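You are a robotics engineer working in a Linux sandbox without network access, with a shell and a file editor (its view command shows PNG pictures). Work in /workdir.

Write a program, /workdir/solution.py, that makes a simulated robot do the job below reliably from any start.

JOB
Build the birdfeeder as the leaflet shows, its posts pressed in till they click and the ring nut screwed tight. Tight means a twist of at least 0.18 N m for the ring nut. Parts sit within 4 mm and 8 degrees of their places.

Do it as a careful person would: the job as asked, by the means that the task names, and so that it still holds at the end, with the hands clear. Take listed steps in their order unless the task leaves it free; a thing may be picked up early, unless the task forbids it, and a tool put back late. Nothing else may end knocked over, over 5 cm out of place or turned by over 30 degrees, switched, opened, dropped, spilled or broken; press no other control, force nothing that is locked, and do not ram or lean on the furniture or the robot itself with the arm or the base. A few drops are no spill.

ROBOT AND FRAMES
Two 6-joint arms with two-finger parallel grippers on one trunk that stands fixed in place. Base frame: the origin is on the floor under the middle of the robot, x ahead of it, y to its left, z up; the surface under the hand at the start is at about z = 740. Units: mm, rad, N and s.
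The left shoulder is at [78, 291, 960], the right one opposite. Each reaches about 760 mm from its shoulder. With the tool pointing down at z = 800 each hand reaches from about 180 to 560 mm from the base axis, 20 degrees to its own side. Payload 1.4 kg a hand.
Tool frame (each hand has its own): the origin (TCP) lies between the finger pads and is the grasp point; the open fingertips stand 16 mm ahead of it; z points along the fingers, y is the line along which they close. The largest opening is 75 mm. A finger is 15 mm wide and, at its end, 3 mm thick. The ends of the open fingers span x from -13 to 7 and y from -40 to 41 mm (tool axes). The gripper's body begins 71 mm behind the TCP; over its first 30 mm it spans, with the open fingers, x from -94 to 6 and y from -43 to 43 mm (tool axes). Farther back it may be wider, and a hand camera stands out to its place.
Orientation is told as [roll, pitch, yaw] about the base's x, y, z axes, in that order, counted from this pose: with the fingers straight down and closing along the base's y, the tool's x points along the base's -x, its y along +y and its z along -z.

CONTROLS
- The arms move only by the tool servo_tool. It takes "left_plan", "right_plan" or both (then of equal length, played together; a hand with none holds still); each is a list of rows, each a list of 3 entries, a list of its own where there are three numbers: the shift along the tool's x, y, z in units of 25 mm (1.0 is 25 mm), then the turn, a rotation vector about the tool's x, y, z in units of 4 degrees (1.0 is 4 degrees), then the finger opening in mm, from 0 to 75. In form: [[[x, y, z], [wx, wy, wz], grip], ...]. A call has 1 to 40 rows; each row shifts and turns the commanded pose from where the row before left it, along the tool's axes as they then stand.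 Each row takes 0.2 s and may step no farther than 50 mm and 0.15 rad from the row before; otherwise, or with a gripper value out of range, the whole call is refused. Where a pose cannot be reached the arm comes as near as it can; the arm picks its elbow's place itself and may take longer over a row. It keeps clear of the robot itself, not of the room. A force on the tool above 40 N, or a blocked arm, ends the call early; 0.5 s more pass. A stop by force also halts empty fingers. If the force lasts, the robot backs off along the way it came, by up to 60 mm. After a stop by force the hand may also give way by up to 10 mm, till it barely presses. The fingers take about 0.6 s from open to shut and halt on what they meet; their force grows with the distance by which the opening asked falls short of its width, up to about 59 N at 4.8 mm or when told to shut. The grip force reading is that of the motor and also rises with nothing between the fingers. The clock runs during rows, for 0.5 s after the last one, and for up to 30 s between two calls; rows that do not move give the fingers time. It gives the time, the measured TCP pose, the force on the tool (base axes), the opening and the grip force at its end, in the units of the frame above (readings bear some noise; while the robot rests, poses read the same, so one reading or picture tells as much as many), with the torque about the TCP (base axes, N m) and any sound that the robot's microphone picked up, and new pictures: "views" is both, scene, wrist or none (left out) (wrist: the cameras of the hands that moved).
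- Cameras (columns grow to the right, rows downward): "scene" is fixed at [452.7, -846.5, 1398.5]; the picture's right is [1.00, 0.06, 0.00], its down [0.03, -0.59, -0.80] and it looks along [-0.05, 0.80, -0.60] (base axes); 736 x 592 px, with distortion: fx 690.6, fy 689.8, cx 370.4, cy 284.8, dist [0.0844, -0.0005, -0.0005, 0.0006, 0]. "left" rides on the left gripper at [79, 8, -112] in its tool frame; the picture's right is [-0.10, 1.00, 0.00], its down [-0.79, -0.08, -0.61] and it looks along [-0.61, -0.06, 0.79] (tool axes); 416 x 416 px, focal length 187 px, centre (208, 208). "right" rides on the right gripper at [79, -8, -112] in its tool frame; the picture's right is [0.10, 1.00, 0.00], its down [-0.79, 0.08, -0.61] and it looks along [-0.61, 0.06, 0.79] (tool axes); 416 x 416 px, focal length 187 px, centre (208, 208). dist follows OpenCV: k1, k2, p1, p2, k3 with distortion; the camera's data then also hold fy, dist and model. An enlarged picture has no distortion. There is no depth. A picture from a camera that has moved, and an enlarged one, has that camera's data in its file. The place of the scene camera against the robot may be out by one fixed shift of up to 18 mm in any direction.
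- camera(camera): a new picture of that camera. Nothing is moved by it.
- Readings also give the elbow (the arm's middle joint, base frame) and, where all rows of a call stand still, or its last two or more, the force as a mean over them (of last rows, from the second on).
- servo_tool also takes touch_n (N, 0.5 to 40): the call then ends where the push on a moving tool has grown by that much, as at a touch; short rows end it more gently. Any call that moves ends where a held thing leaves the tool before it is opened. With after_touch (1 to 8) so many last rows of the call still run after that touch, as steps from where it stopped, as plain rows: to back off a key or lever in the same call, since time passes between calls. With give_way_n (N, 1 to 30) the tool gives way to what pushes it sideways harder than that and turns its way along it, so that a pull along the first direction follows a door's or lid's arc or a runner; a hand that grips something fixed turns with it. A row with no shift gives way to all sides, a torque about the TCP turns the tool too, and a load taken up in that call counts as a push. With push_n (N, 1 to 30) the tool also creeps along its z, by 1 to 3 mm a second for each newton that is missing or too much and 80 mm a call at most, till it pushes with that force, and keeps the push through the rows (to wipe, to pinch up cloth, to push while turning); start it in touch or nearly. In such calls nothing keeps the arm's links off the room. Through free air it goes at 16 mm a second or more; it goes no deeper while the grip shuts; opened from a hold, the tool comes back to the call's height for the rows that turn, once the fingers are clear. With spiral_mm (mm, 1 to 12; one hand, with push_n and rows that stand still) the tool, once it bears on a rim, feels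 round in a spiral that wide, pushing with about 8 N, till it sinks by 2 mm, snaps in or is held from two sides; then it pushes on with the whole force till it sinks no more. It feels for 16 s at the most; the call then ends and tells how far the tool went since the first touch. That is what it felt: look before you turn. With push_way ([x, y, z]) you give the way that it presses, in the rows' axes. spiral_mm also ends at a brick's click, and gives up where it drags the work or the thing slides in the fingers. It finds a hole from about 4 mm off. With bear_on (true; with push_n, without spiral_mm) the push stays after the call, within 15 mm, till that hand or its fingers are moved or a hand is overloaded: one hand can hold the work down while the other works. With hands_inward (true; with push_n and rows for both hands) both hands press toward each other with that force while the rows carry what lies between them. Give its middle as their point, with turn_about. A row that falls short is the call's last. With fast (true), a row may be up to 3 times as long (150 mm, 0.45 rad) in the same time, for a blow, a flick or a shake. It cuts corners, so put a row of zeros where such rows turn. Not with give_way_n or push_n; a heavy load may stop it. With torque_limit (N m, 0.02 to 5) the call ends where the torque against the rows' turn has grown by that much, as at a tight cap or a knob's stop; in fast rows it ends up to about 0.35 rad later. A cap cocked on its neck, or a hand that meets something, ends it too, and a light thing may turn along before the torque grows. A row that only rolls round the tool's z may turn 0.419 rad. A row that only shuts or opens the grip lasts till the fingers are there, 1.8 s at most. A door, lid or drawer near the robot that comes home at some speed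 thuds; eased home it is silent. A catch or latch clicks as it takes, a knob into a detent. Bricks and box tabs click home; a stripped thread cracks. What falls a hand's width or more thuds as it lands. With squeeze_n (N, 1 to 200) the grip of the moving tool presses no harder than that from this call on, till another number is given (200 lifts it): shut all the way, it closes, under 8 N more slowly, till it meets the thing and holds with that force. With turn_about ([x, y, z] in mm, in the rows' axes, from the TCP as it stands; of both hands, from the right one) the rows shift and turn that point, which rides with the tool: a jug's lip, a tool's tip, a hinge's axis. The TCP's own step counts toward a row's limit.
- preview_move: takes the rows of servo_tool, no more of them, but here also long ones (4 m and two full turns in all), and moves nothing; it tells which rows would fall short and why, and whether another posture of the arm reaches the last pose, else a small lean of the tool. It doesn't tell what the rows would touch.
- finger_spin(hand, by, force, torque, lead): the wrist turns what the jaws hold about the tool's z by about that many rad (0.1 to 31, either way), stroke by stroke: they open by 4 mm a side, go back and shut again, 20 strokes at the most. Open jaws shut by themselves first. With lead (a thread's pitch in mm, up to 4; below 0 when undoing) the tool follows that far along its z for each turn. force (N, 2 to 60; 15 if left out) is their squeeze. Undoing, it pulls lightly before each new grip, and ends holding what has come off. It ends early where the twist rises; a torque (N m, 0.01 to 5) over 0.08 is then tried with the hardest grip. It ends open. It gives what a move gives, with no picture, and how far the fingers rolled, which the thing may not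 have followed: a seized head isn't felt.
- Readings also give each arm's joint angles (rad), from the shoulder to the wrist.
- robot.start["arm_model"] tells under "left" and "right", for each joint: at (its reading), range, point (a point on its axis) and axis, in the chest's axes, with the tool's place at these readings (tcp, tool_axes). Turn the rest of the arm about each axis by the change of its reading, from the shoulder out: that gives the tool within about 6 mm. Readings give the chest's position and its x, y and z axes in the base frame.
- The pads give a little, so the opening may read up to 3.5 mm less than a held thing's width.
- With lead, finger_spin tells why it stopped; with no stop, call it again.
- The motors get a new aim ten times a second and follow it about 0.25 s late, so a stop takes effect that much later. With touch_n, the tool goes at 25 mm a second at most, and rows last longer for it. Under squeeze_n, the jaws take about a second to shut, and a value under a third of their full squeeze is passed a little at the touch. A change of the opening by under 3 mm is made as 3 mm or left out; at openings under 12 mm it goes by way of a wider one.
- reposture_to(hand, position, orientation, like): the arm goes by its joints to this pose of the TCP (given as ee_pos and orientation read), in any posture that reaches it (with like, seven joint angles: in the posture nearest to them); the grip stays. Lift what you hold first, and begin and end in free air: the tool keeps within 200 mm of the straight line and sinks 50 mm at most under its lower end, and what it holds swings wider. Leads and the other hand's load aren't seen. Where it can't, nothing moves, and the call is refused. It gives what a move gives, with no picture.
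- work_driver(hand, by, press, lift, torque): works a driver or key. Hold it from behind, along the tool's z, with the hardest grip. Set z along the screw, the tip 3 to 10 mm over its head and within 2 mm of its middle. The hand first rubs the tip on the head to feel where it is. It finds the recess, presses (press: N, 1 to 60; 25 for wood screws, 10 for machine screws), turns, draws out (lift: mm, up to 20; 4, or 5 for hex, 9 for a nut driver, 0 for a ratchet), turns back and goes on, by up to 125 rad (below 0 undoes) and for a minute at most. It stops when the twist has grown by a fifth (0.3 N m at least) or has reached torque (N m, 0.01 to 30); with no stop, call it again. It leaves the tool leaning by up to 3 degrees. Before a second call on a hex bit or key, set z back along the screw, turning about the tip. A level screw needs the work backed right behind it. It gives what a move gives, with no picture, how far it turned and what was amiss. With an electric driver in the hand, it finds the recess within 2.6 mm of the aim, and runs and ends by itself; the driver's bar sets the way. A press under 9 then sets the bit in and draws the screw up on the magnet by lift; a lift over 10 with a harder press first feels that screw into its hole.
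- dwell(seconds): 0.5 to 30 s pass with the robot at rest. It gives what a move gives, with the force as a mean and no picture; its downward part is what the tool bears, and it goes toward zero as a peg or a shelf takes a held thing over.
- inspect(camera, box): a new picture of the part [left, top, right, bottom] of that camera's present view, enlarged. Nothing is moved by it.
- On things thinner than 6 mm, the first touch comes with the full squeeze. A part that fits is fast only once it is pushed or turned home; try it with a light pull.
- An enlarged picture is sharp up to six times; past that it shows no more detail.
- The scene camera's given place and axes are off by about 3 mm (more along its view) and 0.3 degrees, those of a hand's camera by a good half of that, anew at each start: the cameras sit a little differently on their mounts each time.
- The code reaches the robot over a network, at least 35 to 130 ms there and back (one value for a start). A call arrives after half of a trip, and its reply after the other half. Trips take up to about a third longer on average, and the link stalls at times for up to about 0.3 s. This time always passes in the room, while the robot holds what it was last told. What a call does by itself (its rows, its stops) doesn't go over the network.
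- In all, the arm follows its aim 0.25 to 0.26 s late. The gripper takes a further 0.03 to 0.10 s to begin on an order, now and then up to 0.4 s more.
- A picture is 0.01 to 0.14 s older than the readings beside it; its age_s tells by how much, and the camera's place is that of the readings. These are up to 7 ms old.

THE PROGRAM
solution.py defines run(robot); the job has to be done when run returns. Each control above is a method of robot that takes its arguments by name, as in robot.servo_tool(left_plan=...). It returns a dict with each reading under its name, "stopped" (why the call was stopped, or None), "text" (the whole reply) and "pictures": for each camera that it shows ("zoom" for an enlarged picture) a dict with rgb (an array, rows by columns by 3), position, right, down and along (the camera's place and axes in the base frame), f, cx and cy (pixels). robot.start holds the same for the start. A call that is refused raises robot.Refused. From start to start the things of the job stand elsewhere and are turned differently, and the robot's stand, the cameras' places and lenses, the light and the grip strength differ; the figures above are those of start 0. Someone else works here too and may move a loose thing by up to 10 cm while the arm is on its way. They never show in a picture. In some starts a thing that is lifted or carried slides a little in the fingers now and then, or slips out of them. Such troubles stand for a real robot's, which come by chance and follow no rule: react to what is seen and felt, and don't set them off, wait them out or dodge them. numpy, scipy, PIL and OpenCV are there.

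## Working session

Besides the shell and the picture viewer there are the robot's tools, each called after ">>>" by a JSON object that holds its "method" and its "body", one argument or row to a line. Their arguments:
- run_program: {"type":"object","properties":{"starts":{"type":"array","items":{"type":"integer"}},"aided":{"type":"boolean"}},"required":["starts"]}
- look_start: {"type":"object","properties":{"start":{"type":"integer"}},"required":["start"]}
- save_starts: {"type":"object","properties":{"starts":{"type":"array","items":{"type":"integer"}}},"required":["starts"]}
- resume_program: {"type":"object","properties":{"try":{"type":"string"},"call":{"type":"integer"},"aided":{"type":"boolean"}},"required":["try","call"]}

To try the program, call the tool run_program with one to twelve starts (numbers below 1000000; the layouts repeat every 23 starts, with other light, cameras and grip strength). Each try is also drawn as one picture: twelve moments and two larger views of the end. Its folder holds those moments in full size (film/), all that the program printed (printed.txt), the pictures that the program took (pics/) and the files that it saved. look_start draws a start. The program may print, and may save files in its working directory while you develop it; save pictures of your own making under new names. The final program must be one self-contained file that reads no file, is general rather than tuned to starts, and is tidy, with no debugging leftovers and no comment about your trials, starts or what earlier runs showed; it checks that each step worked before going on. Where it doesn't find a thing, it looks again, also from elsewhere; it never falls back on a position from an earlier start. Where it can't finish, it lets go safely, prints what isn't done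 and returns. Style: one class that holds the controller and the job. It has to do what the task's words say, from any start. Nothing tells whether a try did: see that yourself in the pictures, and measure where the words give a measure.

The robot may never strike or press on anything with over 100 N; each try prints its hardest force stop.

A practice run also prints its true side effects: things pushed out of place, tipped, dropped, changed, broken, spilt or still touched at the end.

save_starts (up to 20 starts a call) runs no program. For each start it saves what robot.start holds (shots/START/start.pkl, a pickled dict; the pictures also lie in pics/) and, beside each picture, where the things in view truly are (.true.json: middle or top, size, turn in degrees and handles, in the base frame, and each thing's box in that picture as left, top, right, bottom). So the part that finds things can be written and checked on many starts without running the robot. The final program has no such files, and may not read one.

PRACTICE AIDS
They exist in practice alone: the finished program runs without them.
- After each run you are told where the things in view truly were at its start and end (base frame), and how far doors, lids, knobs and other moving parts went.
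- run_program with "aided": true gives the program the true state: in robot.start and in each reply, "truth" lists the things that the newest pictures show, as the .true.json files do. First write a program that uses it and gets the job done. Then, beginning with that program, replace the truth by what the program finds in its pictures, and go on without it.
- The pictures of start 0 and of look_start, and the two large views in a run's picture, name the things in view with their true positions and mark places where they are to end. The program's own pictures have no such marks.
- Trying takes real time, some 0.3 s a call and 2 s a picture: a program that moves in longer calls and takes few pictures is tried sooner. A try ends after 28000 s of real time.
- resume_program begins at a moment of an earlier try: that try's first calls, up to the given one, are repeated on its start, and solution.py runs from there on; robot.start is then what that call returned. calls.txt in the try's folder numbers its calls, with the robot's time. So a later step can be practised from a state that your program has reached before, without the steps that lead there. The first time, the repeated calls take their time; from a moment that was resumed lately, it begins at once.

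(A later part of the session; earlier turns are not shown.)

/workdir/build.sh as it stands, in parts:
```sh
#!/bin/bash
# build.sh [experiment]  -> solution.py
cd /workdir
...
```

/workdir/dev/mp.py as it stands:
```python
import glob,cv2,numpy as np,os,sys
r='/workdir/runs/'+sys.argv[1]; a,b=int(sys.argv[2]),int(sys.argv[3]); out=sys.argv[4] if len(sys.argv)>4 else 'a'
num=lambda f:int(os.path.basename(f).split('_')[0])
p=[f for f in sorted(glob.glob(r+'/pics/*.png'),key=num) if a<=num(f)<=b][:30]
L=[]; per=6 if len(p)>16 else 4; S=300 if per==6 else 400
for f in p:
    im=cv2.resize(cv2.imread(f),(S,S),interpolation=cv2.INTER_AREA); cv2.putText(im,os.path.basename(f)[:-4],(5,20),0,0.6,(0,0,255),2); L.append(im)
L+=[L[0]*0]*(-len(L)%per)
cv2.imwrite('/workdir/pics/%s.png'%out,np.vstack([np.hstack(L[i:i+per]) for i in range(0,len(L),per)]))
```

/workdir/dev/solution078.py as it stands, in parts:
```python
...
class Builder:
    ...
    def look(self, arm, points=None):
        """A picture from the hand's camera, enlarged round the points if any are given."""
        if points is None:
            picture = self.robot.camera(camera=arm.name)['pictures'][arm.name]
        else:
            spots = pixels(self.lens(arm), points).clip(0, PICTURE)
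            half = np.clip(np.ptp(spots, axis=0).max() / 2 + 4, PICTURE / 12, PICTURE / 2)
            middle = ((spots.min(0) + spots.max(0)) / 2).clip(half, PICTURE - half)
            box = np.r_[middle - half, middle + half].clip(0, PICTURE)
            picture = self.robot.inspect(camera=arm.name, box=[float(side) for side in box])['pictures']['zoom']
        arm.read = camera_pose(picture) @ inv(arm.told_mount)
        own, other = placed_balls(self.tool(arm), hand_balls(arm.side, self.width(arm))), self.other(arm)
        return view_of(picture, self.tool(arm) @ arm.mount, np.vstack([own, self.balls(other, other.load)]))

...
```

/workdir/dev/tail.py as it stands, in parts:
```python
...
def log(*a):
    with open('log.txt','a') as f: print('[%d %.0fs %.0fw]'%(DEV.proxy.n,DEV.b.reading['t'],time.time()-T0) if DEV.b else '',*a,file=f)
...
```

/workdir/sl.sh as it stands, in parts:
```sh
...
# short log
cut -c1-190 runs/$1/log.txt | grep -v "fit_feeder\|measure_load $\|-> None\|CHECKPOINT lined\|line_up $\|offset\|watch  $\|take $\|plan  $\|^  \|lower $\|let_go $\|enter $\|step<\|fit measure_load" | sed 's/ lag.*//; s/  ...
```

```bash
cd /workdir && cat src/g_nut.py; sed -n '/def line_up/,$p' src/f_job.py; grep -n "self.travel(\|self.park(" src/e_class.py
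```

```text
    # ------------------------------------------------------------ screwing the nut

    def nut_height(self, arm, nut):
        """Finds anew where the feeder's top is, and how high the nut stands above the washer.
        Returns None if the nut doesn't show upright on the rod."""
        seat = np.array([0, 0, WASHER_TOP])
        view = self.look(arm, carry(self.base.pose,
                                    [seat + (30 * i, 30 * j, z) for i, j in CORNERS for z in (-40, 25)]))
        found = self.fit_feeder(view, (4, 4, 2, 0.7, 0.7, 3), seat, 8)
        if found.quality < 0.4:
            raise RuntimeError('the roof cannot be made out')
        self.move(self.base, found.pose)
        found = max((locate([view], BARREL, self.base.pose @ shift(z=WASHER_TOP + height), (1, 1, 2, 1, 1, 0.1),
                            [], np.zeros(3), 1) for height in (0, 3, 6)), key=worth)
        if found.quality < 0.45:
            return None
        nut.pose = found.pose
        return (inv(self.base.pose) @ nut.pose)[2, 3] - WASHER_TOP

    def follow(self, arm, joints, **options):
        return self.play(arm, links(arm.plain, np.array(joints))[3], **options)

    def twist(self, arm):
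        return self.reading[arm.name + '_torque'][2]

    def rehearse(self, arm, joints):
        """Makes a stroke with open fingers. Returns, along it, the joints' lag and the twist that friction feigns."""
        lags, twists = [np.zeros(6)], []
        for aim in joints:
            self.follow(arm, [aim + lags[-1]])
            lags.append(aim + lags[-1] - self.joints(arm))
            twists.append(self.twist(arm))
        return np.array(lags[1:]), np.array(twists)

    def tighten(self, arm, aims, twists):
        """Turns on step by step with the hardest grip. Returns whether the twist was reached."""
        self.set_fingers(arm, 0)
        felt = [0]
        for aim, friction in zip(aims, twists):
            if self.width(arm) < 3:
                break
            self.follow(arm, [aim])
            felt.append(self.twist(arm) - friction)
            if min(felt[-2:]) > TWIST:
                return True
        return False

    def screw(self, nut):
        """Screws the nut down and tight, stroke by stroke. The strokes keep their axis, lest they drag the feeder
        along, unless the fingers miss the ring. After setbacks, a nut that may sit cocked is given a few light
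        strokes to right it."""
        foot = carry(self.base.pose, (0, 0, WASHER_TOP))
        (_, tools), arm = max(((widest_stroke(arm.model, foot, self.obstacles(None, nut)), arm) for arm in self.arms),
                              key=lambda option: option[0][0])
        self.park(self.other(arm))
        arm.opening = STROKE_OPENING
        self.travel(arm, shift(*foot + (0, 0, 40)) @ tools[0])
        self.move(self.base, self.base_seen(arm, np.array([0, 0, WASHER_TOP])))
        self.reach(arm, shift(*nut.pose[:3, 3] + (0, 0, 3)) @ tools[0], 12)
        self.nut_height(arm, nut)
        axis = nut.pose[:3, 3].copy()
        joints = joints_for(arm.model, shift(*axis) @ tools)
        lags, twists = self.rehearse(arm, joints)
        newton = np.array([winding(arm.model, aim, axis, (0, 0, -1)) for aim in joints])
        tight, snug, blind, before, slack = False, False, 0, np.inf, 6
        for _ in range(45):
            self.set_fingers(arm, STROKE_OPENING)
            self.follow(arm, joints[norm((joints - self.joints(arm)) * LEVERS, axis=1).argmin()::-1])
            height = self.nut_height(arm, nut)
            blind = blind + 1 if height is None else 0
            if tight or blind > (4 if self.failures > 1 else 1):
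                break
            miss = nut.pose[:3, 3] - axis
            axis += miss * np.r_[[1 - slack / max(norm(miss[:2]), 6)] * 2, 1]
            if norm((axis - foot)[:2]) > 18:
                raise RuntimeError('the feeder has slid')
            joints = joints_for(arm.model, shift(*axis) @ tools)
            self.follow(arm, (joints + lags)[:2])
            self.set_fingers(arm, 0, 15)
            if not blind and height < (1.5 if snug or height > before - 0.15 else 0.2):
                tight = self.tighten(arm, (joints + lags + 7 * newton)[2:], twists[2:])
                self.glide(arm, arm.read, 5)
            else:
                snug = self.follow(arm, (joints + lags + 2 * newton)[2:], torque_limit=0.25)
            before, slack = before if blind else height, 6 if self.width(arm) > 3 else 0
        self.reach(arm, shift(z=45) @ self.tool(arm), 12)
        if blind:
            raise RuntimeError('the nut cannot be seen on the rod')
        if not tight or height > 1.2:
            raise RuntimeError('the nut is not screwed down tight')
    def line_up(self, plan):
        """Brings the load over its guide, and the other hand to where it sees both from the side."""
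        arm, kind = plan.arm, KINDS[plan.thing.kind]
        plan.mouth = carry(plan.place, (0, 0, SHAPES[plan.thing.kind].low[2] + kind.mouth))
        plan.eye, plan.gauged, plan.usual, plan.clicks = None, False, [0.95, 0.95], self.clicks
        self.park(self.other(arm))
        for height in (kind.mouth + 5, kind.clear + 50, kind.clear + 110):
            gazes = self.lookouts(plan, height)
            if len(gazes):
                break
        self.travel(arm, self.goal(plan, max(height * bool(len(gazes)), kind.clear + 20)))
        if not self.holding(plan):
            raise RuntimeError('the %s has left the hand' % plan.thing.kind)
        if plan.thing.kind != 'roof':
            self.move(self.base, self.base_seen(arm, plan.mouth))
        self.watch(plan, gazes)
        self.measure_load(plan)
        if self.cramped(plan, self.goal(plan, plan.release)):
            raise RuntimeError('the %s has swung in the hand' % plan.thing.kind)
        if height > kind.clear + 20:
            plan.eye = None
        arm.free_height = self.goal(plan, kind.clear + 20)[2, 3]
        self.step(arm, self.goal(plan, kind.mouth + 9))
        self.measure_load(plan)

    def aim_at_mouth(self, plan, aside):
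        """Brings the load, by sight, to just above the mouth of its guide, or so far aside from it."""
        for attempt in range(10):
            if not self.holding(plan):
                raise RuntimeError('the %s has left the hand' % plan.thing.kind)
            self.measure_load(plan)
            if norm((self.offset(plan) - aside)[:2]) < 0.8 + 0.15 * attempt:
                return
            goal = shift(*self.base.pose[:3, :3] @ aside) @ self.goal(plan, KINDS[plan.thing.kind].mouth + 2.5)
            self.step(plan.arm, goal, 12, 0.8)
        raise RuntimeError('the %s cannot be held over its place' % plan.thing.kind)

    def caught(self, plan):
        """Whether the load's seat has taken hold of it: it has clicked, or doesn't follow a light pull."""
        arm, start, height = plan.arm, plan.arm.read, self.offset(plan)[2]
        if self.clicks > plan.clicks or height > 4:
            return self.clicks > plan.clicks
        self.glide(arm, shift(z=20) @ start, 10)
        stuck = self.offset(plan)[2] < height + 6
        if stuck:
            self.glide(arm, start, 10)
        return stuck

    def enter(self, plan):
        """Brings the load into the mouth of its guide. If it keeps meeting the edge, tries in a spiral round it."""
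        arm, kind = plan.arm, KINDS[plan.thing.kind]
        self.step(arm, self.goal(plan, kind.mouth + 2.5))
        for misses in range(13):
            self.aim_at_mouth(plan, 0.85 * max(misses - 2, 0) ** 0.5
                              * np.array([cos(2.4 * misses), sin(2.4 * misses), 0]))
            aim = arm.aim
            self.glide(arm, shift(z=kind.inside - 2.5 - self.offset(plan)[2]) @ aim, 5, touch_n=8)
            if self.offset(plan)[2] < kind.inside or self.caught(plan):
                return
            self.play(arm, [shift(z=height) @ aim for height in (12, 12, 6, 0)])
        raise RuntimeError('the %s does not go in' % plan.thing.kind)

    def lower(self, plan):
        """Slides the load down its guide, to where it is let go, and rocks it where it catches.
        The roof is always rocked, so that its boss drops into the frame."""
        arm, kind = plan.arm, plan.thing.kind
        lag = joints_for(arm.plain, arm.aim) - joints_for(arm.model, self.goal(plan, self.offset(plan)[2]))

        def aims(height, sway, turn):
            loads = np.array([shift(sway * sin(a), sway * sin(2 * a), height) @ plan.place @ about(2, turn * sin(a))
                              for a in np.linspace(0, 2 * pi, 13)])
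            return links(arm.plain, joints_for(arm.model, self.base.pose @ loads @ plan.thing.grip) + lag)[3]

        def home():
            slack = 5 if kind == 'post' or attempt > 3 else 2
            return self.clicks > plan.clicks or self.offset(plan)[2] < plan.release + slack

        for attempt in range(6):
            self.glide(arm, aims(plan.release - 2 - 1.5 * attempt, 0, 0)[0], 6, touch_n=12)
            if kind == 'roof' or not home():
                self.play(arm, aims(self.offset(plan)[2] - 3, 0 if home() else 2 + attempt / 2,
                                    radians(KINDS[kind].play + 1)))
            if not self.holding(plan):
                break
            if home():
                return
        raise RuntimeError('the %s does not slide home' % kind)

    def press(self, plan):
        """Presses the load down till there has been a further click, and keeps the soft wrist from swerving."""
        arm, start = plan.arm, plan.arm.aim
        for _ in range(9):
            step = winding(arm.model, self.joints(arm), self.load_pose(arm)[:3, 3], (0, 0, -4))
            step += self.lack(arm, self.goal(plan, self.offset(plan)[2])) * (0, 0, 0, 0.7, 0.7, 0.7)
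            if self.clicks > plan.clicks or self.creep(arm, step):
                break
        self.glide(arm, start, 5)
        return self.clicks > plan.clicks

    def let_go(self, plan):
        arm, thing, kind = plan.arm, plan.thing, KINDS[plan.thing.kind]
        away = self.goal(plan, HOVER if plan.relay else kind.clear + 20)
        self.set_fingers(arm, max(plan.width + 7, 40 if plan.relay else kind.berth))
        self.play(arm, [arm.aim] * 2)
        arm.load, thing.grip, thing.pose = None, None, self.base.pose @ plan.place
        thing.holder = None if plan.relay else self.base
        self.reach(arm, away, 12)

    def glances(self, plan, shape):
        """Pictures of a part in its seat: from where the hands are, then from elsewhere."""
        thing, corners = plan.thing, np.vstack(hulls(shape))
        yield self.look(plan.arm, padded(carry(thing.pose, corners), 14))
        if plan.eye is not None:
            view = self.look(self.other(plan.arm), padded(carry(thing.pose, corners), 14))
            yield Record(**{**vars(view), 'camera': self.base.pose @ plan.eye})
        for arm in plan.arm, self.other(plan.arm):
            self.park(self.other(arm))
            if self.face(arm, carry(thing.pose, (0, 0, shape.high[2] + 8)), (240, 290, 340), 10):
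                if thing.kind != 'roof':
                    self.move(self.base, self.base_seen(arm, plan.place[:3, 3]))
                yield self.look(arm, padded(carry(thing.pose, corners), 14))

    def confirm(self, plan):
        """Makes sure that a part that was let go sits in its place. If it sits askew, or is a post
        that hasn't clicked, it is noted as loose, to be taken again."""
        thing, sights = plan.thing, []
        shape = BARREL if thing.kind == 'nut' else SHAPES[thing.kind]
        for view in self.glances(plan, shape):
            tight, wide = (locate([view], shape, thing.pose, spread, self.standing(thing), shape.middle, slide)
                           for spread, slide in (((2, 2, 2, 1, 1, 1), 3), ((8, 8, 8, 8, 8, 8), 15)))
            found = wide if worth(wide) > 1.3 * worth(tight) else tight
            found.home = (thing.kind != 'post' and norm(found.pivot - carry(thing.pose, shape.middle)) < 6
                          and norm(gap(thing.pose, found.pose)[3:]) < radians(3.5))
            if found.quality > 0.6 and found.count >= 15:
                if found.home and found.quality > 0.73:
                    return
                sights.append(found)
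        best = max(sights, key=lambda sight: sight.quality, default=None)
        if not best and self.strayed(thing):
            raise RuntimeError('the %s did not stay in its place' % thing.kind)
        if best and not best.home and thing.takes < 5 and not KINDS[thing.kind].drop:
            thing.pose, thing.holder = best.pose, None
            if self.plan([thing], plan.place @ KINDS[thing.kind].turns, thing.kind).thing:
                raise RuntimeError('the %s does not sit well' % thing.kind)
            thing.pose, thing.holder = self.base.pose @ plan.place, self.base
        if not best or not best.home:
            self.flaws.append('a %s may not sit well in its place' % thing.kind)

    def set_down(self, plan):
        """Lays the load on the table."""
        self.travel(plan.arm, self.goal(plan, HOVER))
        self.reach(plan.arm, self.goal(plan, 14), 12)
        self.step(plan.arm, self.goal(plan, 6))
        self.step(plan.arm, self.goal(plan, 0))
        self.let_go(plan)
221:            self.travel(arm, parking(arm.side))
275:            self.travel(arm, self.random.choice(tools))
354:        self.park(self.other(arm))
383:                self.park(self.other(arm))
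405:        self.park(self.other(arm))
416:            self.travel(arm, tools[choice])
463:            self.park(self.other(arm))
471:            self.park(arm)
475:                self.travel(arm, shift(250, 440 * arm.side, 1030) @ pointing(heading * arm.side, 0.1))
484:        self.park(left)
```

```bash
cd /workdir && awk '$2>1250 && $2<1400' runs/078_start136/calls.txt | sed 's/ s servo_tool//; s/ s inspect/i/; s/ s camera/c/' | tr '\n' ';'; python3 - <<'E'
import glob,json,os
r='/workdir/runs/078_start136'
calls=[l.split() for l in open(r+'/calls.txt') if l.split()[0].isdigit()]
pc=[c for c in calls if c[3] in('inspect','camera')]
fs=sorted((f for f in glob.glob(r+'/pics/*.png') if not f.split('/')[-1].startswith('000')),key=lambda f:int(f.split('/')[-1].split('_')[0]))
print(len(pc),len(fs),fs[0])
print([(c[0],f.split('/')[-1][:-4]) for c,f in zip(pc[-len(fs):],fs) if 1250<float(c[1])<1400])
E
```

```text
920 1251.1;921 1251.2i;922 1251.9i;923 1253.5;924 1253.6i;925 1254.0i;926 1255.7;927 1255.8i;928 1256.3i;929 1257.5;930 1258.9;931 1258.9i;932 1259.5i;933 1261.1;934 1261.2i;935 1261.6i;936 1263.3;937 1263.3i;938 1263.8i;939 1265.5;940 1265.5i;941 1266.0i;942 1267.3;943 1268.7;944 1268.8i;945 1269.3i;946 1271.1;947 1271.1i;948 1271.6i;949 1273.4;950 1273.5i;951 1274.0i;952 1275.3;953 1276.7;954 1276.7i;955 1277.2i;956 1278.8;957 1278.9i;958 1279.3i;959 1280.9;960 1280.9i;961 1281.3i;962 1282.5;963 1283.9;964 1285.1;965 1291.5;966 1291.5i;967 1296.2;968 1298.1;969 1298.2i;970 1302.0;971 1302.1i;972 1302.2i;973 1302.6i;974 1303.6;975 1303.6i;976 1304.0i;977 1305.0;978 1305.1i;979 1305.5i;980 1308.0;981 1309.1;982 1309.9;983 1310.9;984 1312.3;985 1312.3i;986 1316.7;987 1320.3;988 1320.4i;989 1321.5;990 1322.3;991 1322.4i;992 1324.5;993 1324.5i;994 1325.4;995 1326.2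;996 1327.1;997 1328.1;998 1329.5;999 1330.5;1000 1332.4;1001 1336.8;1002 1336.9i;1003 1341.5;1004 1343.3;1005 1343.4c;1006 1345.8i;1007 1349.0;1008 1349.1c;1009 1352.6;1010 1352.6c;1011 1356.8;1012 1356.8c;1013 1360.8;1014 1360.9c;1015 1364.6;1016 1364.7c;1017 1367.5;1018 1372.5;1019 1372.6c;1020 1378.6;1021 1380.2;1022 1380.3c;1023 1382.3i;1024 1383.5i;1025 1390.2;1026 1390.2c;1027 1395.0;1028 1399.0;1029 1399.0c;832 832 /workdir/runs/078_start136/pics/002_zoom.png
[('921', '978_zoom'), ('922', '979_zoom'), ('924', '981_zoom'), ('925', '982_zoom'), ('927', '984_zoom'), ('928', '985_zoom'), ('931', '988_zoom'), ('932', '989_zoom'), ('934', '991_zoom'), ('935', '992_zoom'), ('937', '994_zoom'), ('938', '995_zoom'), ('940', '998_zoom'), ('941', '999_zoom'), ('944', '1002_zoom'), ('945', '1003_zoom'), ('947', '1005_zoom'), ('948', '1006_zoom'), ('950', '1008_zoom'), ('951', '1009_zoom'), ('954', '1012_zoom'), ('955', '1013_zoom'), ('957', '1015_zoom'), ('958', '1016_zoom'), ('960', '1018_zoom'), ('961', '1019_zoom'), ('966', '1024_zoom'), ('969', '1027_zoom'), ('971', '1029_zoom'), ('972', '1030_zoom'), ('973', '1031_zoom'), ('975', '1033_zoom'), ('976', '1034_zoom'), ('978', '1036_zoom'), ('979', '1037_zoom'), ('985', '1043_zoom'), ('988', '1046_zoom'), ('991', '1049_zoom'), ('993', '1051_zoom'), ('1002', '1061_zoom'), ('1005', '1064_left'), ('1006', '1065_zoom'), ('1008', '1067_left'), ('1010', '1069_left'), ('1012', '1071_left'), ('1014', '1073_left'), ('1016', '1075_left'), ('1019', '1078_right'), ('1022', '1081_left'), ('1023', '1082_zoom'), ('1024', '1083_zoom'), ('1026', '1085_left'), ('1029', '1088_right')]
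```

```bash
cd /workdir && python3 dev/mp.py 078_start136 1015 1065
```

```text
(no output)
```

View /workdir/pics/a.png

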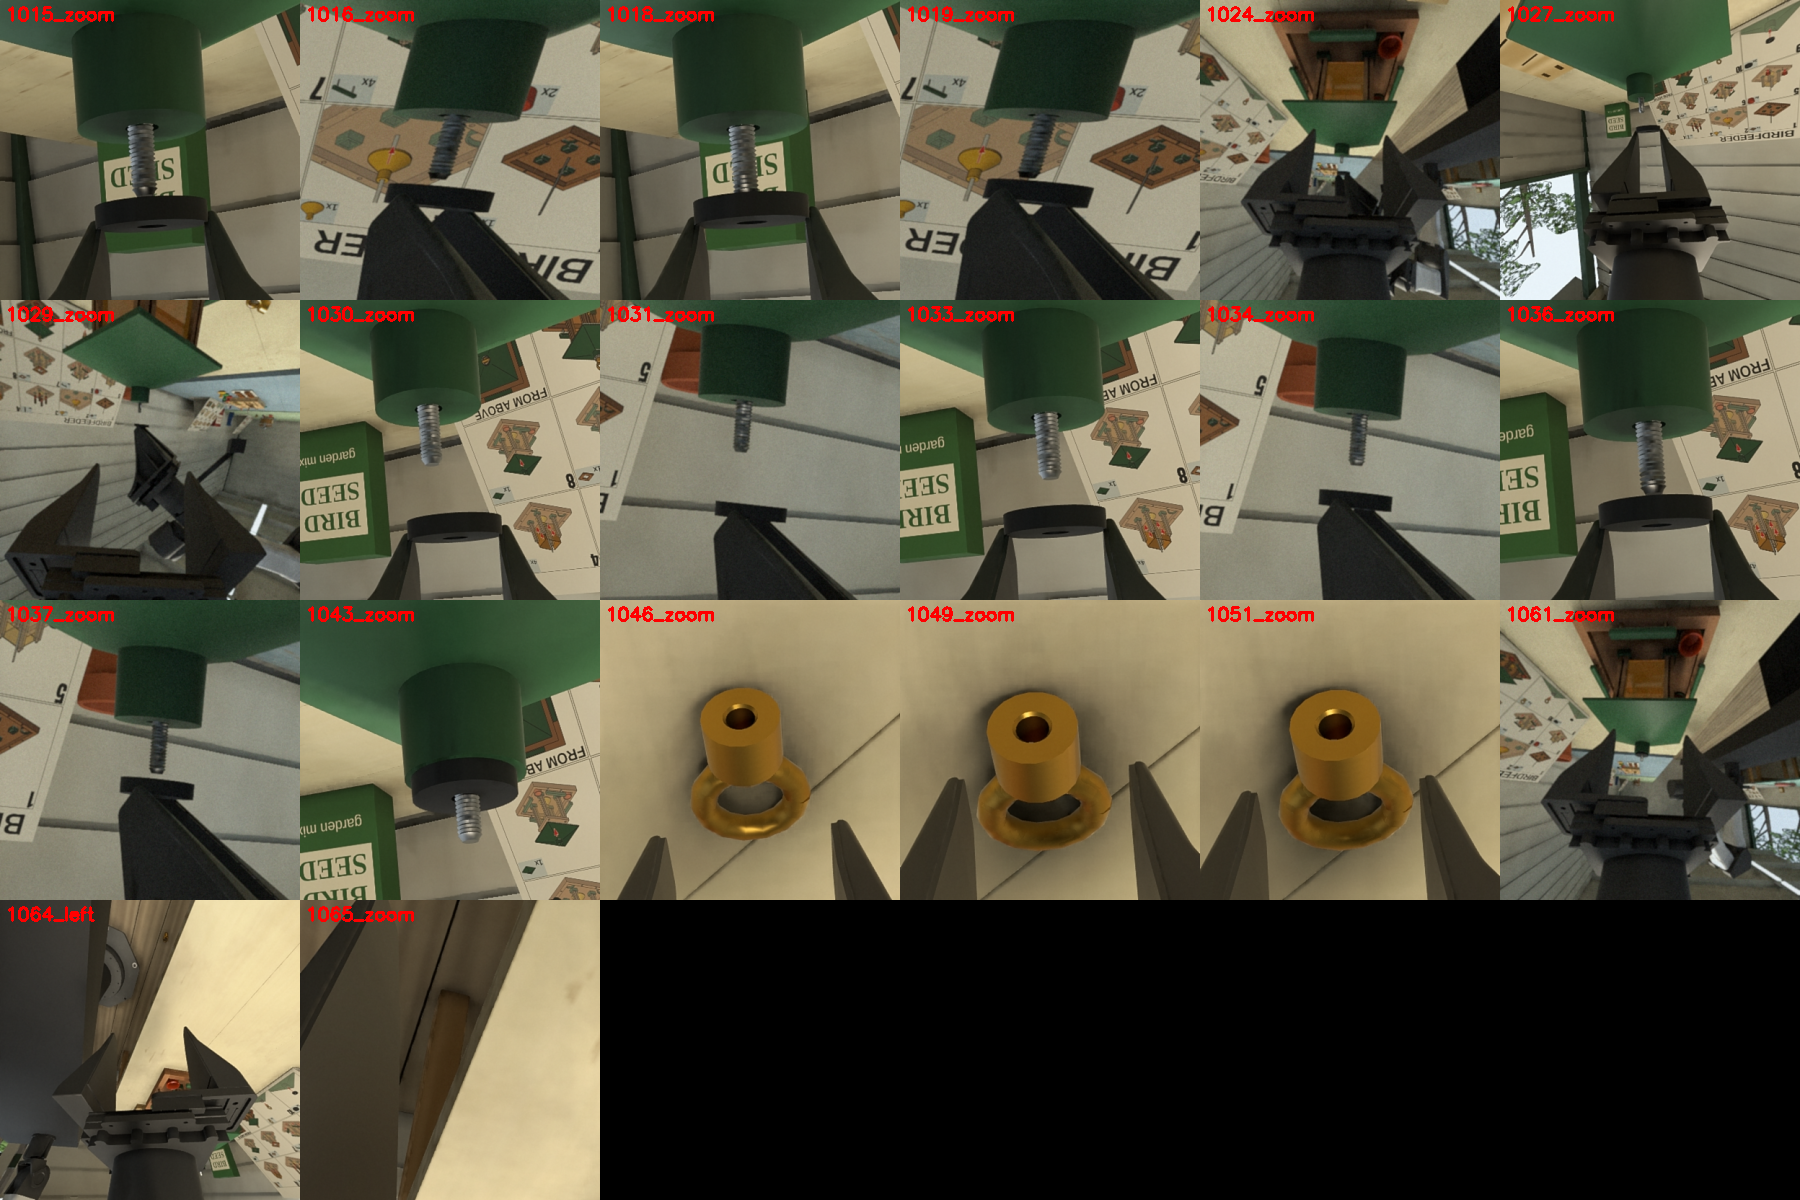

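```bash
cd /workdir && sed -n '/^[0-9]*wrap(/p' dev/tail.py | head; awk '/CHECKPOINT placed washer/{p=1} p' runs/069_start97/log.txt | head -30 | cut -c1-220; cat > /tmp/h2.py <<'E'
import glob,re
for f in sorted(glob.glob('/workdir/runs/0[4-7]*/log.txt')):
    L=open(f).read().split('\n')
    src=open(f.replace('log.txt','solution.py')).read()
    if 'FORCED' in '\n'.join(L) or 'DROP' in '\n'.join(L): continue
    for i,l in enumerate(L):
        if 'reply' in l and ('left the' in l or 'slip' in l or 'slid' in l or 'leaves' in l):
            k=[x for x in L[:i] if 'fit measure' in x and 'measure_load' not in x]
            k=[x for x in k if ' measure ' in x]
            print(f.split('/')[3],k[-1][:50] if k else '',l[:150])
E
python3 /tmp/h2.py | tail -50
```

```text
wrap('plan',after_plan)
wrap('grasp',lambda b,r,p:log('  held',b.width(p.arm),g6(inv(p.grip),inv(p.thing.grip))))
wrap('line_up',lambda b,r,p:log('  offset',b.offset(p)))
wrap('watch',lambda b,r,p,g:log('  NO EYE',len(g)) if p.eye is None else log('  eye',(b.base.pose@p.eye)[:3,3]-(b.base.pose@p.place)[:3,3],ty(b.tool(b.other(p.arm)))))
wrap('measure_load',lambda b,r,p:st(b,p,'  seen %s'%r))
[736 1088s 1451w] CHECKPOINT placed washer
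[736 1088s 1451w] install nut
[736 1088s 1451w] search ['base', 'rack', 'nut'] 
[736 1088s 1451w] plan   nut
[736 1088s 1451w]   no plan
[736 1088s 1451w] plan   nut
[736 1088s 1451w]   no plan
[736 1088s 1451w] plan  
[736 1088s 1452w]   plan left v25.5 [269.23 265.74] 52/12/0 -> [  48.21 -309.66] 112/12/0 rel 0.0 grip [-0.11 11.1  -1.2 ]
[736 1088s 1452w] plan  
[736 1088s 1452w]   plan right v15.1 [269.23 265.74] 52/45/0 -> [ 168.63 -119.23] 82/45/0 rel 0.0 grip [-0.1   9.87 19.81]
[736 1088s 1452w] take 
[737 1092s 1454w] grasp 
[739 1097s 1457w]   fit measure nut q0.84 97 [ 0.59  0.38 -0.6  -1.19 -1.37  0.72]
[742 1099s 1459w]   fit measure nut q0.90 97 [-0.09 -0.6  -0.2   0.14  0.44 -0.07]
[746 1103s 1462w]   held 16.7 [-0.37  0.   -0.32  0.    0.   -0.  ]
[748 1105s 1465w] set_down 
[750 1109s 1469w]     glide<reach [ 3.87 -2.97 19.73] rot [ 0.3   0.49 -0.51] F [0.5, 0.4, 0.6] lag [ 3.91 -2.78 -5.7 ] w 16.7
[751 1110s 1470w]     step<set_down [ 1.23 -1.18  4.6 ] rot [0.42 0.23 0.34] F [-3.7, 0.0, -0.4] lag [ 4.88 -3.91 -4.32] w 16.7
[752 1111s 1471w]     step<set_down [ 0.54 -0.4   0.6 ] rot [0.12 0.23 0.37] F [-1.4, 1.4, 0.5] lag [ 5.34 -4.28 -4.9 ] w 16.7
[752 1111s 1471w] let_go 
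[755 1114s 1473w]   -> None
[755 1114s 1473w]   -> None
[755 1114s 1473w] CHECKPOINT placed nut
[755 1114s 1473w] install nut
[755 1114s 1473w] search ['base', 'rack', 'nut'] 
[755 1114s 1473w] plan   nut
[755 1114s 1473w]   plan left v12.7 [367.77 371.07] -67/35/0 -> [0. 0.] -146/-65/0 rel 0.0 grip [-0.1  11.32  9.55]
[755 1114s 1473w] take 
[755 1114s 1473w] grasp 
069_start90 [813 1202s 1533w]   fit measure nut q0.94 90 [ 0.7 [931 1428s 1978w]    reply {'stopped': 'stopped in row 1 (right hand): the held thing left the tool; the commanded pose is now the measured one'} []
069_start90 [813 1202s 1533w]   fit measure nut q0.94 90 [ 0.7 [943 1464s 2079w]    reply {'stopped': 'stopped in row 1 (right hand): the held thing left the tool; the commanded pose is now the measured one'} []
069_start90 [813 1202s 1533w]   fit measure nut q0.94 90 [ 0.7 [949 1483s 2123w]    reply {'stopped': 'stopped in row 1 (right hand): the held thing left the tool; the commanded pose is now the measured one'} []
069_start90 [813 1202s 1533w]   fit measure nut q0.94 90 [ 0.7 [955 1502s 2169w]    reply {'stopped': 'stopped in row 1 (right hand): the held thing left the tool; the commanded pose is now the measured one'} []
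069_start90 [813 1202s 1533w]   fit measure nut q0.94 90 [ 0.7 [962 1519s 2208w]    reply {'stopped': 'stopped in row 1 (right hand): the held thing left the tool; the commanded pose is now the measured one'} []
069_start91 [830 1223s 1636w]   fit measure nut q0.88 85 [-0.2 [837 1229s 1644w]    reply {'stopped': 'stopped in row 6 (left hand): the held thing left the tool; the commanded pose is now the measured one'} []
069_start93 [801 1128s 1536w]   fit measure nut q0.85 82 [ 0.2 [806 1132s 1540w]    reply {'stopped': 'stopped in row 4 (left hand): the held thing left the tool; the commanded pose is now the measured one'} []
069_start93 [819 1151s 1556w]   fit measure nut q0.94 92 [ 0.2 [921 1342s 1952w]    reply {'stopped': 'stopped in row 1 (left hand): the held thing left the tool; the commanded pose is now the measured one'} []
069_start93 [819 1151s 1556w]   fit measure nut q0.94 92 [ 0.2 [927 1361s 2005w]    reply {'stopped': 'stopped in row 1 (left hand): the held thing left the tool; the commanded pose is now the measured one'} []
069_start93 [819 1151s 1556w]   fit measure nut q0.94 92 [ 0.2 [933 1380s 2057w]    reply {'stopped': 'stopped in row 1 (left hand): the held thing left the tool; the commanded pose is now the measured one'} []
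069_start93 [819 1151s 1556w]   fit measure nut q0.94 92 [ 0.2 [951 1437s 2210w]    reply {'stopped': 'stopped in row 1 (left hand): the held thing left the tool; the commanded pose is now the measured one'} []
069_start95 [771 1159s 1487w]   fit measure nut q0.85 82 [-0.1 [869 1331s 1788w]    reply {'stopped': 'stopped in row 1 (left hand): the held thing left the tool; the commanded pose is now the measured one'} []
069_start95 [771 1159s 1487w]   fit measure nut q0.85 82 [-0.1 [921 1482s 2153w]    reply {'stopped': 'stopped in row 1 (left hand): the held thing left the tool; the commanded pose is now the measured one'} []
069_start96 [853 1232s 1606w]   fit measure nut q0.91 88 [-0.0 [927 1340s 1773w]    reply {'stopped': 'stopped in row 1 (left hand): the held thing left the tool; the commanded pose is now the measured one'} []
069_start96 [853 1232s 1606w]   fit measure nut q0.91 88 [-0.0 [933 1359s 1815w]    reply {'stopped': 'stopped in row 1 (left hand): the held thing left the tool; the commanded pose is now the measured one'} []
069_start96 [853 1232s 1606w]   fit measure nut q0.91 88 [-0.0 [939 1378s 1861w]    reply {'stopped': 'stopped in row 1 (left hand): the held thing left the tool; the commanded pose is now the measured one'} []
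069_start96 [853 1232s 1606w]   fit measure nut q0.91 88 [-0.0 [945 1397s 1905w]    reply {'stopped': 'stopped in row 1 (left hand): the held thing left the tool; the commanded pose is now the measured one'} []
069_start96 [853 1232s 1606w]   fit measure nut q0.91 88 [-0.0 [963 1454s 2046w]    reply {'stopped': 'stopped in row 1 (left hand): the held thing left the tool; the commanded pose is now the measured one'} []
069_start96 [853 1232s 1606w]   fit measure nut q0.91 88 [-0.0 [969 1473s 2084w]    reply {'stopped': 'stopped in row 1 (left hand): the held thing left the tool; the commanded pose is now the measured one'} []
069_start96 [853 1232s 1606w]   fit measure nut q0.91 88 [-0.0 [981 1510s 2168w]    reply {'stopped': 'stopped in row 1 (left hand): the held thing left the tool; the commanded pose is now the measured one'} []
069_start96 [853 1232s 1606w]   fit measure nut q0.91 88 [-0.0 [987 1528s 2210w]    reply {'stopped': 'stopped in row 1 (left hand): the held thing left the tool; the commanded pose is now the measured one'} []
069_start98 [806 1270s 1639w]   fit measure nut q0.90 87 [-0.2 [944 1527s 2166w]    reply {'stopped': 'stopped in row 1 (left hand): the held thing left the tool; the commanded pose is now the measured one'} []
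070_start102 [834 1153s 1490w]   fit measure nut q0.92 88 [-0.2 [841 1159s 1500w]    reply {'stopped': 'stopped in row 6 (left hand): the held thing left the tool; the commanded pose is now the measured one', 'hear
070_start103 [767 1124s 1457w]   fit measure nut q0.94 90 [-0.6 [844 1239s 1650w]    reply {'stopped': 'stopped in row 1 (left hand): the held thing left the tool; the commanded pose is now the measured one'} []
070_start106 [761 1106s 1425w]   fit measure frame q0.97 237 [  [768 1113s 1435w]    reply {'stopped': 'stopped in row 6 (left hand): the held thing left the tool; the commanded pose is now the measured one'} []
070_start108 [789 1136s 1433w]   fit measure nut q0.82 80 [-0.2 [876 1280s 1677w]    reply {'stopped': 'stopped in row 1 (right hand): the held thing left the tool; the commanded pose is now the measured one'} []
070_start108 [789 1136s 1433w]   fit measure nut q0.82 80 [-0.2 [882 1299s 1716w]    reply {'stopped': 'stopped in row 1 (right hand): the held thing left the tool; the commanded pose is now the measured one'} []
070_start108 [789 1136s 1433w]   fit measure nut q0.82 80 [-0.2 [888 1318s 1752w]    reply {'stopped': 'stopped in row 1 (right hand): the held thing left the tool; the commanded pose is now the measured one'} []
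070_start108 [789 1136s 1433w]   fit measure nut q0.82 80 [-0.2 [894 1336s 1790w]    reply {'stopped': 'stopped in row 1 (right hand): the held thing left the tool; the commanded pose is now the measured one'} []
070_start108 [789 1136s 1433w]   fit measure nut q0.82 80 [-0.2 [900 1355s 1828w]    reply {'stopped': 'stopped in row 1 (right hand): the held thing left the tool; the commanded pose is now the measured one'} []
070_start108 [789 1136s 1433w]   fit measure nut q0.82 80 [-0.2 [906 1373s 1868w]    reply {'stopped': 'stopped in row 1 (right hand): the held thing left the tool; the commanded pose is now the measured one'} []
070_start108 [789 1136s 1433w]   fit measure nut q0.82 80 [-0.2 [912 1392s 1906w]    reply {'stopped': 'stopped in row 1 (right hand): the held thing left the tool; the commanded pose is now the measured one'} []
070_start109 [795 1160s 1430w]   fit measure nut q0.90 87 [ 0.0 [868 1255s 1558w]    reply {'stopped': 'stopped in row 1 (left hand): the held thing left the tool; the commanded pose is now the measured one'} []
070_start109 [795 1160s 1430w]   fit measure nut q0.90 87 [ 0.0 [880 1290s 1632w]    reply {'stopped': 'stopped in row 1 (left hand): the held thing left the tool; the commanded pose is now the measured one'} []
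070_start109 [795 1160s 1430w]   fit measure nut q0.90 87 [ 0.0 [886 1308s 1670w]    reply {'stopped': 'stopped in row 1 (left hand): the held thing left the tool; the commanded pose is now the measured one'} []
070_start109 [795 1160s 1430w]   fit measure nut q0.90 87 [ 0.0 [892 1326s 1704w]    reply {'stopped': 'stopped in row 1 (left hand): the held thing left the tool; the commanded pose is now the measured one'} []
070_start109 [795 1160s 1430w]   fit measure nut q0.90 87 [ 0.0 [916 1396s 1844w]    reply {'stopped': 'stopped in row 1 (left hand): the held thing left the tool; the commanded pose is now the measured one'} []
070_start109 [795 1160s 1430w]   fit measure nut q0.90 87 [ 0.0 [922 1414s 1877w]    reply {'stopped': 'stopped in row 1 (left hand): the held thing left the tool; the commanded pose is now the measured one'} []
070_start109 [795 1160s 1430w]   fit measure nut q0.90 87 [ 0.0 [928 1431s 1917w]    reply {'stopped': 'stopped in row 1 (left hand): the held thing left the tool; the commanded pose is now the measured one'} []
070_start109 [795 1160s 1430w]   fit measure nut q0.90 87 [ 0.0 [934 1449s 1955w]    reply {'stopped': 'stopped in row 1 (left hand): the held thing left the tool; the commanded pose is now the measured one'} []
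070_start109 [795 1160s 1430w]   fit measure nut q0.90 87 [ 0.0 [941 1466s 1988w]    reply {'stopped': 'stopped in row 1 (left hand): the held thing left the tool; the commanded pose is now the measured one'} []
070_start110 [877 1140s 1500w]   fit measure nut q0.94 91 [ 0.1 [954 1248s 1667w]    reply {'stopped': 'stopped in row 1 (left hand): the held thing left the tool; the commanded pose is now the measured one'} []
070_start110 [877 1140s 1500w]   fit measure nut q0.94 91 [ 0.1 [979 1331s 1851w]    reply {'stopped': 'stopped in row 2 (left hand): the held thing left the tool; the commanded pose is now the measured one'} []
070_start110 [877 1140s 1500w]   fit measure nut q0.94 91 [ 0.1 [1020 1445s 2102w]    reply {'stopped': 'stopped in row 1 (left hand): the held thing left the tool; the commanded pose is now the measured one'} []
070_start111 [826 1115s 1410w]   fit measure nut q0.88 85 [-0.1 [930 1314s 1777w]    reply {'stopped': 'stopped in row 1 (left hand): the held thing left the tool; the commanded pose is now the measured one'} []
070_start112 [836 1215s 1611w]   fit measure nut q0.81 78 [-0.1 [934 1362s 1837w]    reply {'stopped': 'stopped in row 1 (left hand): the held thing left the tool; the commanded pose is now the measured one'} []
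070_start112 [836 1215s 1611w]   fit measure nut q0.81 78 [-0.1 [952 1421s 1957w]    reply {'stopped': 'stopped in row 1 (left hand): the held thing left the tool; the commanded pose is now the measured one'} []
070_start112 [836 1215s 1611w]   fit measure nut q0.81 78 [-0.1 [964 1458s 2038w]    reply {'stopped': 'stopped in row 1 (left hand): the held thing left the tool; the commanded pose is now the measured one'} []
070_start112 [836 1215s 1611w]   fit measure nut q0.81 78 [-0.1 [976 1496s 2120w]    reply {'stopped': 'stopped in row 1 (left hand): the held thing left the tool; the commanded pose is now the measured one'} []
070_start112 [836 1215s 1611w]   fit measure nut q0.81 78 [-0.1 [988 1534s 2193w]    reply {'stopped': 'stopped in row 1 (left hand): the held thing left the tool; the commanded pose is now the measured one'} []
```

```bash
cd /workdir && cat > /tmp/h2.py <<'E'
import glob,re,collections
C=collections.Counter(); 
for f in sorted(glob.glob('/workdir/runs/0[3-7]*/log.txt')):
    L=open(f).read().split('\n')
    src=open(f.replace('log.txt','solution.py')).read()
    if not src.rstrip().endswith(open('/workdir/dev/x_job.py').read().rstrip()[-120:]): continue
    for i,l in enumerate(L):
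        if '   held ' in l:
            k=[x for x in L[max(0,i-12):i] if 'fit measure ' in x]
            if not k: continue
            kind=k[-1].split('fit measure ')[1].split()[0]; w=float(l.split('held')[1].split()[0])
            lost=None
            for x in L[i+1:i+400]:
                if 'let_go' in x or '   held ' in x: break
                if 'thing left the tool' in x: lost=x; break
            key=(kind,round(w/6)*6 if kind=='nut' else 0)
            C[key,bool(lost)]+=1
            if lost: print(f.split('/')[3],kind,l[:70],'|',lost[:62])
for k in sorted({k for k,_ in C}): print(k,C[k,True],'/',C[k,True]+C[k,False])
E
python3 /tmp/h2.py | tail -50; cat dev/x_job.py
```

```text
070_start102 nut [838 1156s 1493w]   held 16.7 [ 0.17  0.   -0.31  0.   -0.   -0.  ] | [841 1159s 1500w]    reply {'stopped': 'stopped in row 6 (left
070_start106 frame [765 1110s 1428w]   held 28.1 [-0.31  0.    0.37 -0.    0.    0.  ] | [768 1113s 1435w]    reply {'stopped': 'stopped in row 6 (left
075_start7 cup [283 489s 473w]   held 35.2 [-0.82  0.   -0.27  0.    0.   -0.  ] | [284 489s 474w]    reply {'stopped': 'stopped in row 4 (left h
('cone', 0) 0 / 30
('cup', 0) 1 / 52
('frame', 0) 1 / 13
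('nut', 18) 1 / 21
('nut', 42) 0 / 1
('pane', 0) 0 / 48
('perch', 0) 0 / 51
('post', 0) 0 / 48
('roof', 0) 0 / 12
('washer', 0) 0 / 12
_ti=Builder.install
def install(b,kind):
    b.p=b.task if any(a.load for a in b.arms) else None; r=_ti(b,kind); checkpoint('placed '+kind); return r
Builder.install=install
_take=Builder.grasp
def grasp(b,p): b.p=p; return _take(b,p)
Builder.grasp=grasp
wrap('draw_nearer'); wrap('draw',lambda b,r,w:log('  drawn',w,b.base.pose[:2,3])); wrap('line_up',lambda b,r,p:checkpoint('lined '+p.thing.kind)); wrap('install'); wrap('screw'); wrap('hand_over'); wrap('take'); wrap('withdraw')
for name in ('confirm','strayed','redirect','find_base'): wrap(name,lambda b,r,*p:log('  ->',r))
_rec=Builder.recover
def recover(b):
    e=sys.exc_info()[1]
    if type(e) is not RuntimeError: log('BUG',traceback.format_exc())
    checkpoint('trouble'); b.trouble=getattr(b,'trouble',0)+1
    for a in b.arms: b.look(a)
    log('TROUBLE',e,[(t['name'],t['centre'],t.get('tilt')) for t in DEV.proxy.truth or [] if b.task and b.task.thing.kind in t['name']]); _rec(b)
Builder.recover=recover
wrap('nut_height',lambda b,r,*a:log('  h',r and round(r,2),b.base.pose[:2,3]))
_survey=Builder.survey
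def run(robot):
    b,resumed=begin(robot)
    def survey(b):
        if not resumed: _survey(b); checkpoint('survey')
    Builder.survey=survey
    try:
        b.build(); log('END',b.flaws); checkpoint('end')
        for a in b.arms: b.travel(a,shift(250,440*a.side,1030)@pointing(-0.9*a.side,0.25))
    except Exception: log(traceback.format_exc()); print('EXC'); checkpoint('exc')
wrap('caught',lambda b,r,*p:log('  caught ->',r))
```

```bash
cd /workdir && sed -i "s/    if not src.rstrip().*/    if 'forced' in src.lower() or 'DROP' in src or f.split('\/')[3][:3] in ('068','074','075','076','077'): continue/" /tmp/h2.py && python3 /tmp/h2.py | tail -50 | cut -c1-170; python3 - <<'E'
import sys; sys.path.insert(0,'/workdir')
import inspect,re
s=open('/workdir/src/b_models.py').read()
print([l for l in s.split('\n') if 'EYE' in l or 'BARREL' in l])
E
```

```text
048_start0 nut [823 1099s 1549w]   held 28.1 [-1.49  0.    2.3  -0.   -0.    0.  ] | [852 1124s 1615w]    reply {'stopped': 'stopped in row 2 (left
049_start10 perch [529 780s 1078w]   held 10.7 [-0.89  0.   -0.52  0.   -0.   -0.  ] | [531 781s 1081w]    reply {'stopped': 'stopped in row 2 (right
049_start10 nut [776 1111s 1585w]   held 16.8 [-0.17 -0.   -0.32  0.    0.    0.  ] | [778 1112s 1588w]    reply {'stopped': 'stopped in row 1 (left
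050_start26 cup [583 837s 1333w]   held 36.2 [ 0.34 -0.   -0.46  0.    0.    0.  ] | [601 873s 1430w]    reply {'stopped': 'stopped in row 4 (right
050_start27 nut [844 1217s 2059w]   held 16.9 [-0.34  0.   -0.27  0.    0.    0.  ] | [847 1220s 2070w]    reply {'stopped': 'stopped in row 8 (left
059_start27 perch [893 1327s 1894w]   held 11.2 [ 0.26 -0.   -0.58  0.    0.    0.  ] | [896 1330s 1902w]    reply {'stopped': 'stopped in row 8 (righ
059_start27 perch [1242 2413s 4085w]   held 10.8 [-0.96 -0.    0.56  0.   -0.   -0.  ] | [1245 2415s 4092w]    reply {'stopped': 'stopped in row 6 (rig
059_start27 roof [1417 2718s 4639w]   held 28.4 [-0.33  0.   -0.76 -0.   -0.   -0.  ] | [1419 2720s 4644w]    reply {'stopped': 'stopped in row 2 (lef
062_start12 roof [755 1096s 1944w]   held 29.3 [-0.56  0.   -1.12  0.   -0.   -0.  ] | [757 1098s 1948w]    reply {'stopped': 'stopped in row 2 (left
062_start20 perch [802 1154s 1978w]   held 10.8 [-0.94  0.   -1.39 -0.    0.    0.  ] | [804 1155s 1982w]    reply {'stopped': 'stopped in row 2 (righ
064_start71 post [229 358s 517w]   held 17.3 [ 0.22  0.   -2.03 -0.   -0.    0.  ] | [232 360s 529w]    reply {'stopped': 'stopped in row 14 (left 
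069_start91 nut [834 1227s 1639w]   held 16.7 [ 1.02 -0.    0.02  0.    0.    0.  ] | [837 1229s 1644w]    reply {'stopped': 'stopped in row 6 (left
069_start93 nut [805 1132s 1539w]   held 16.9 [ 1.04  0.   -1.04  0.   -0.    0.  ] | [806 1132s 1540w]    reply {'stopped': 'stopped in row 4 (left
070_start102 nut [838 1156s 1493w]   held 16.7 [ 0.17  0.   -0.31  0.   -0.   -0.  ] | [841 1159s 1500w]    reply {'stopped': 'stopped in row 6 (left
070_start106 frame [765 1110s 1428w]   held 28.1 [-0.31  0.    0.37 -0.    0.    0.  ] | [768 1113s 1435w]    reply {'stopped': 'stopped in row 6 (left
('cone', 0) 0 / 93
('cup', 0) 1 / 174
('frame', 0) 1 / 78
('nut', 6) 0 / 3
('nut', 18) 5 / 103
('nut', 30) 1 / 19
('nut', 42) 0 / 2
('pane', 0) 0 / 319
('perch', 0) 4 / 347
('post', 0) 1 / 332
('rack', 0) 0 / 29
('roof', 0) 2 / 80
('washer', 0) 0 / 76
['POST_SHOULDER, POST_TOP, PANE_TOP, EYE = 125.7, 136.0, 108.0, 28.0', 'def nut_shape(eye=EYE, ring=11.7, wire=3.3):', 'BARREL = shape_of(*barrel_pieces())']
```

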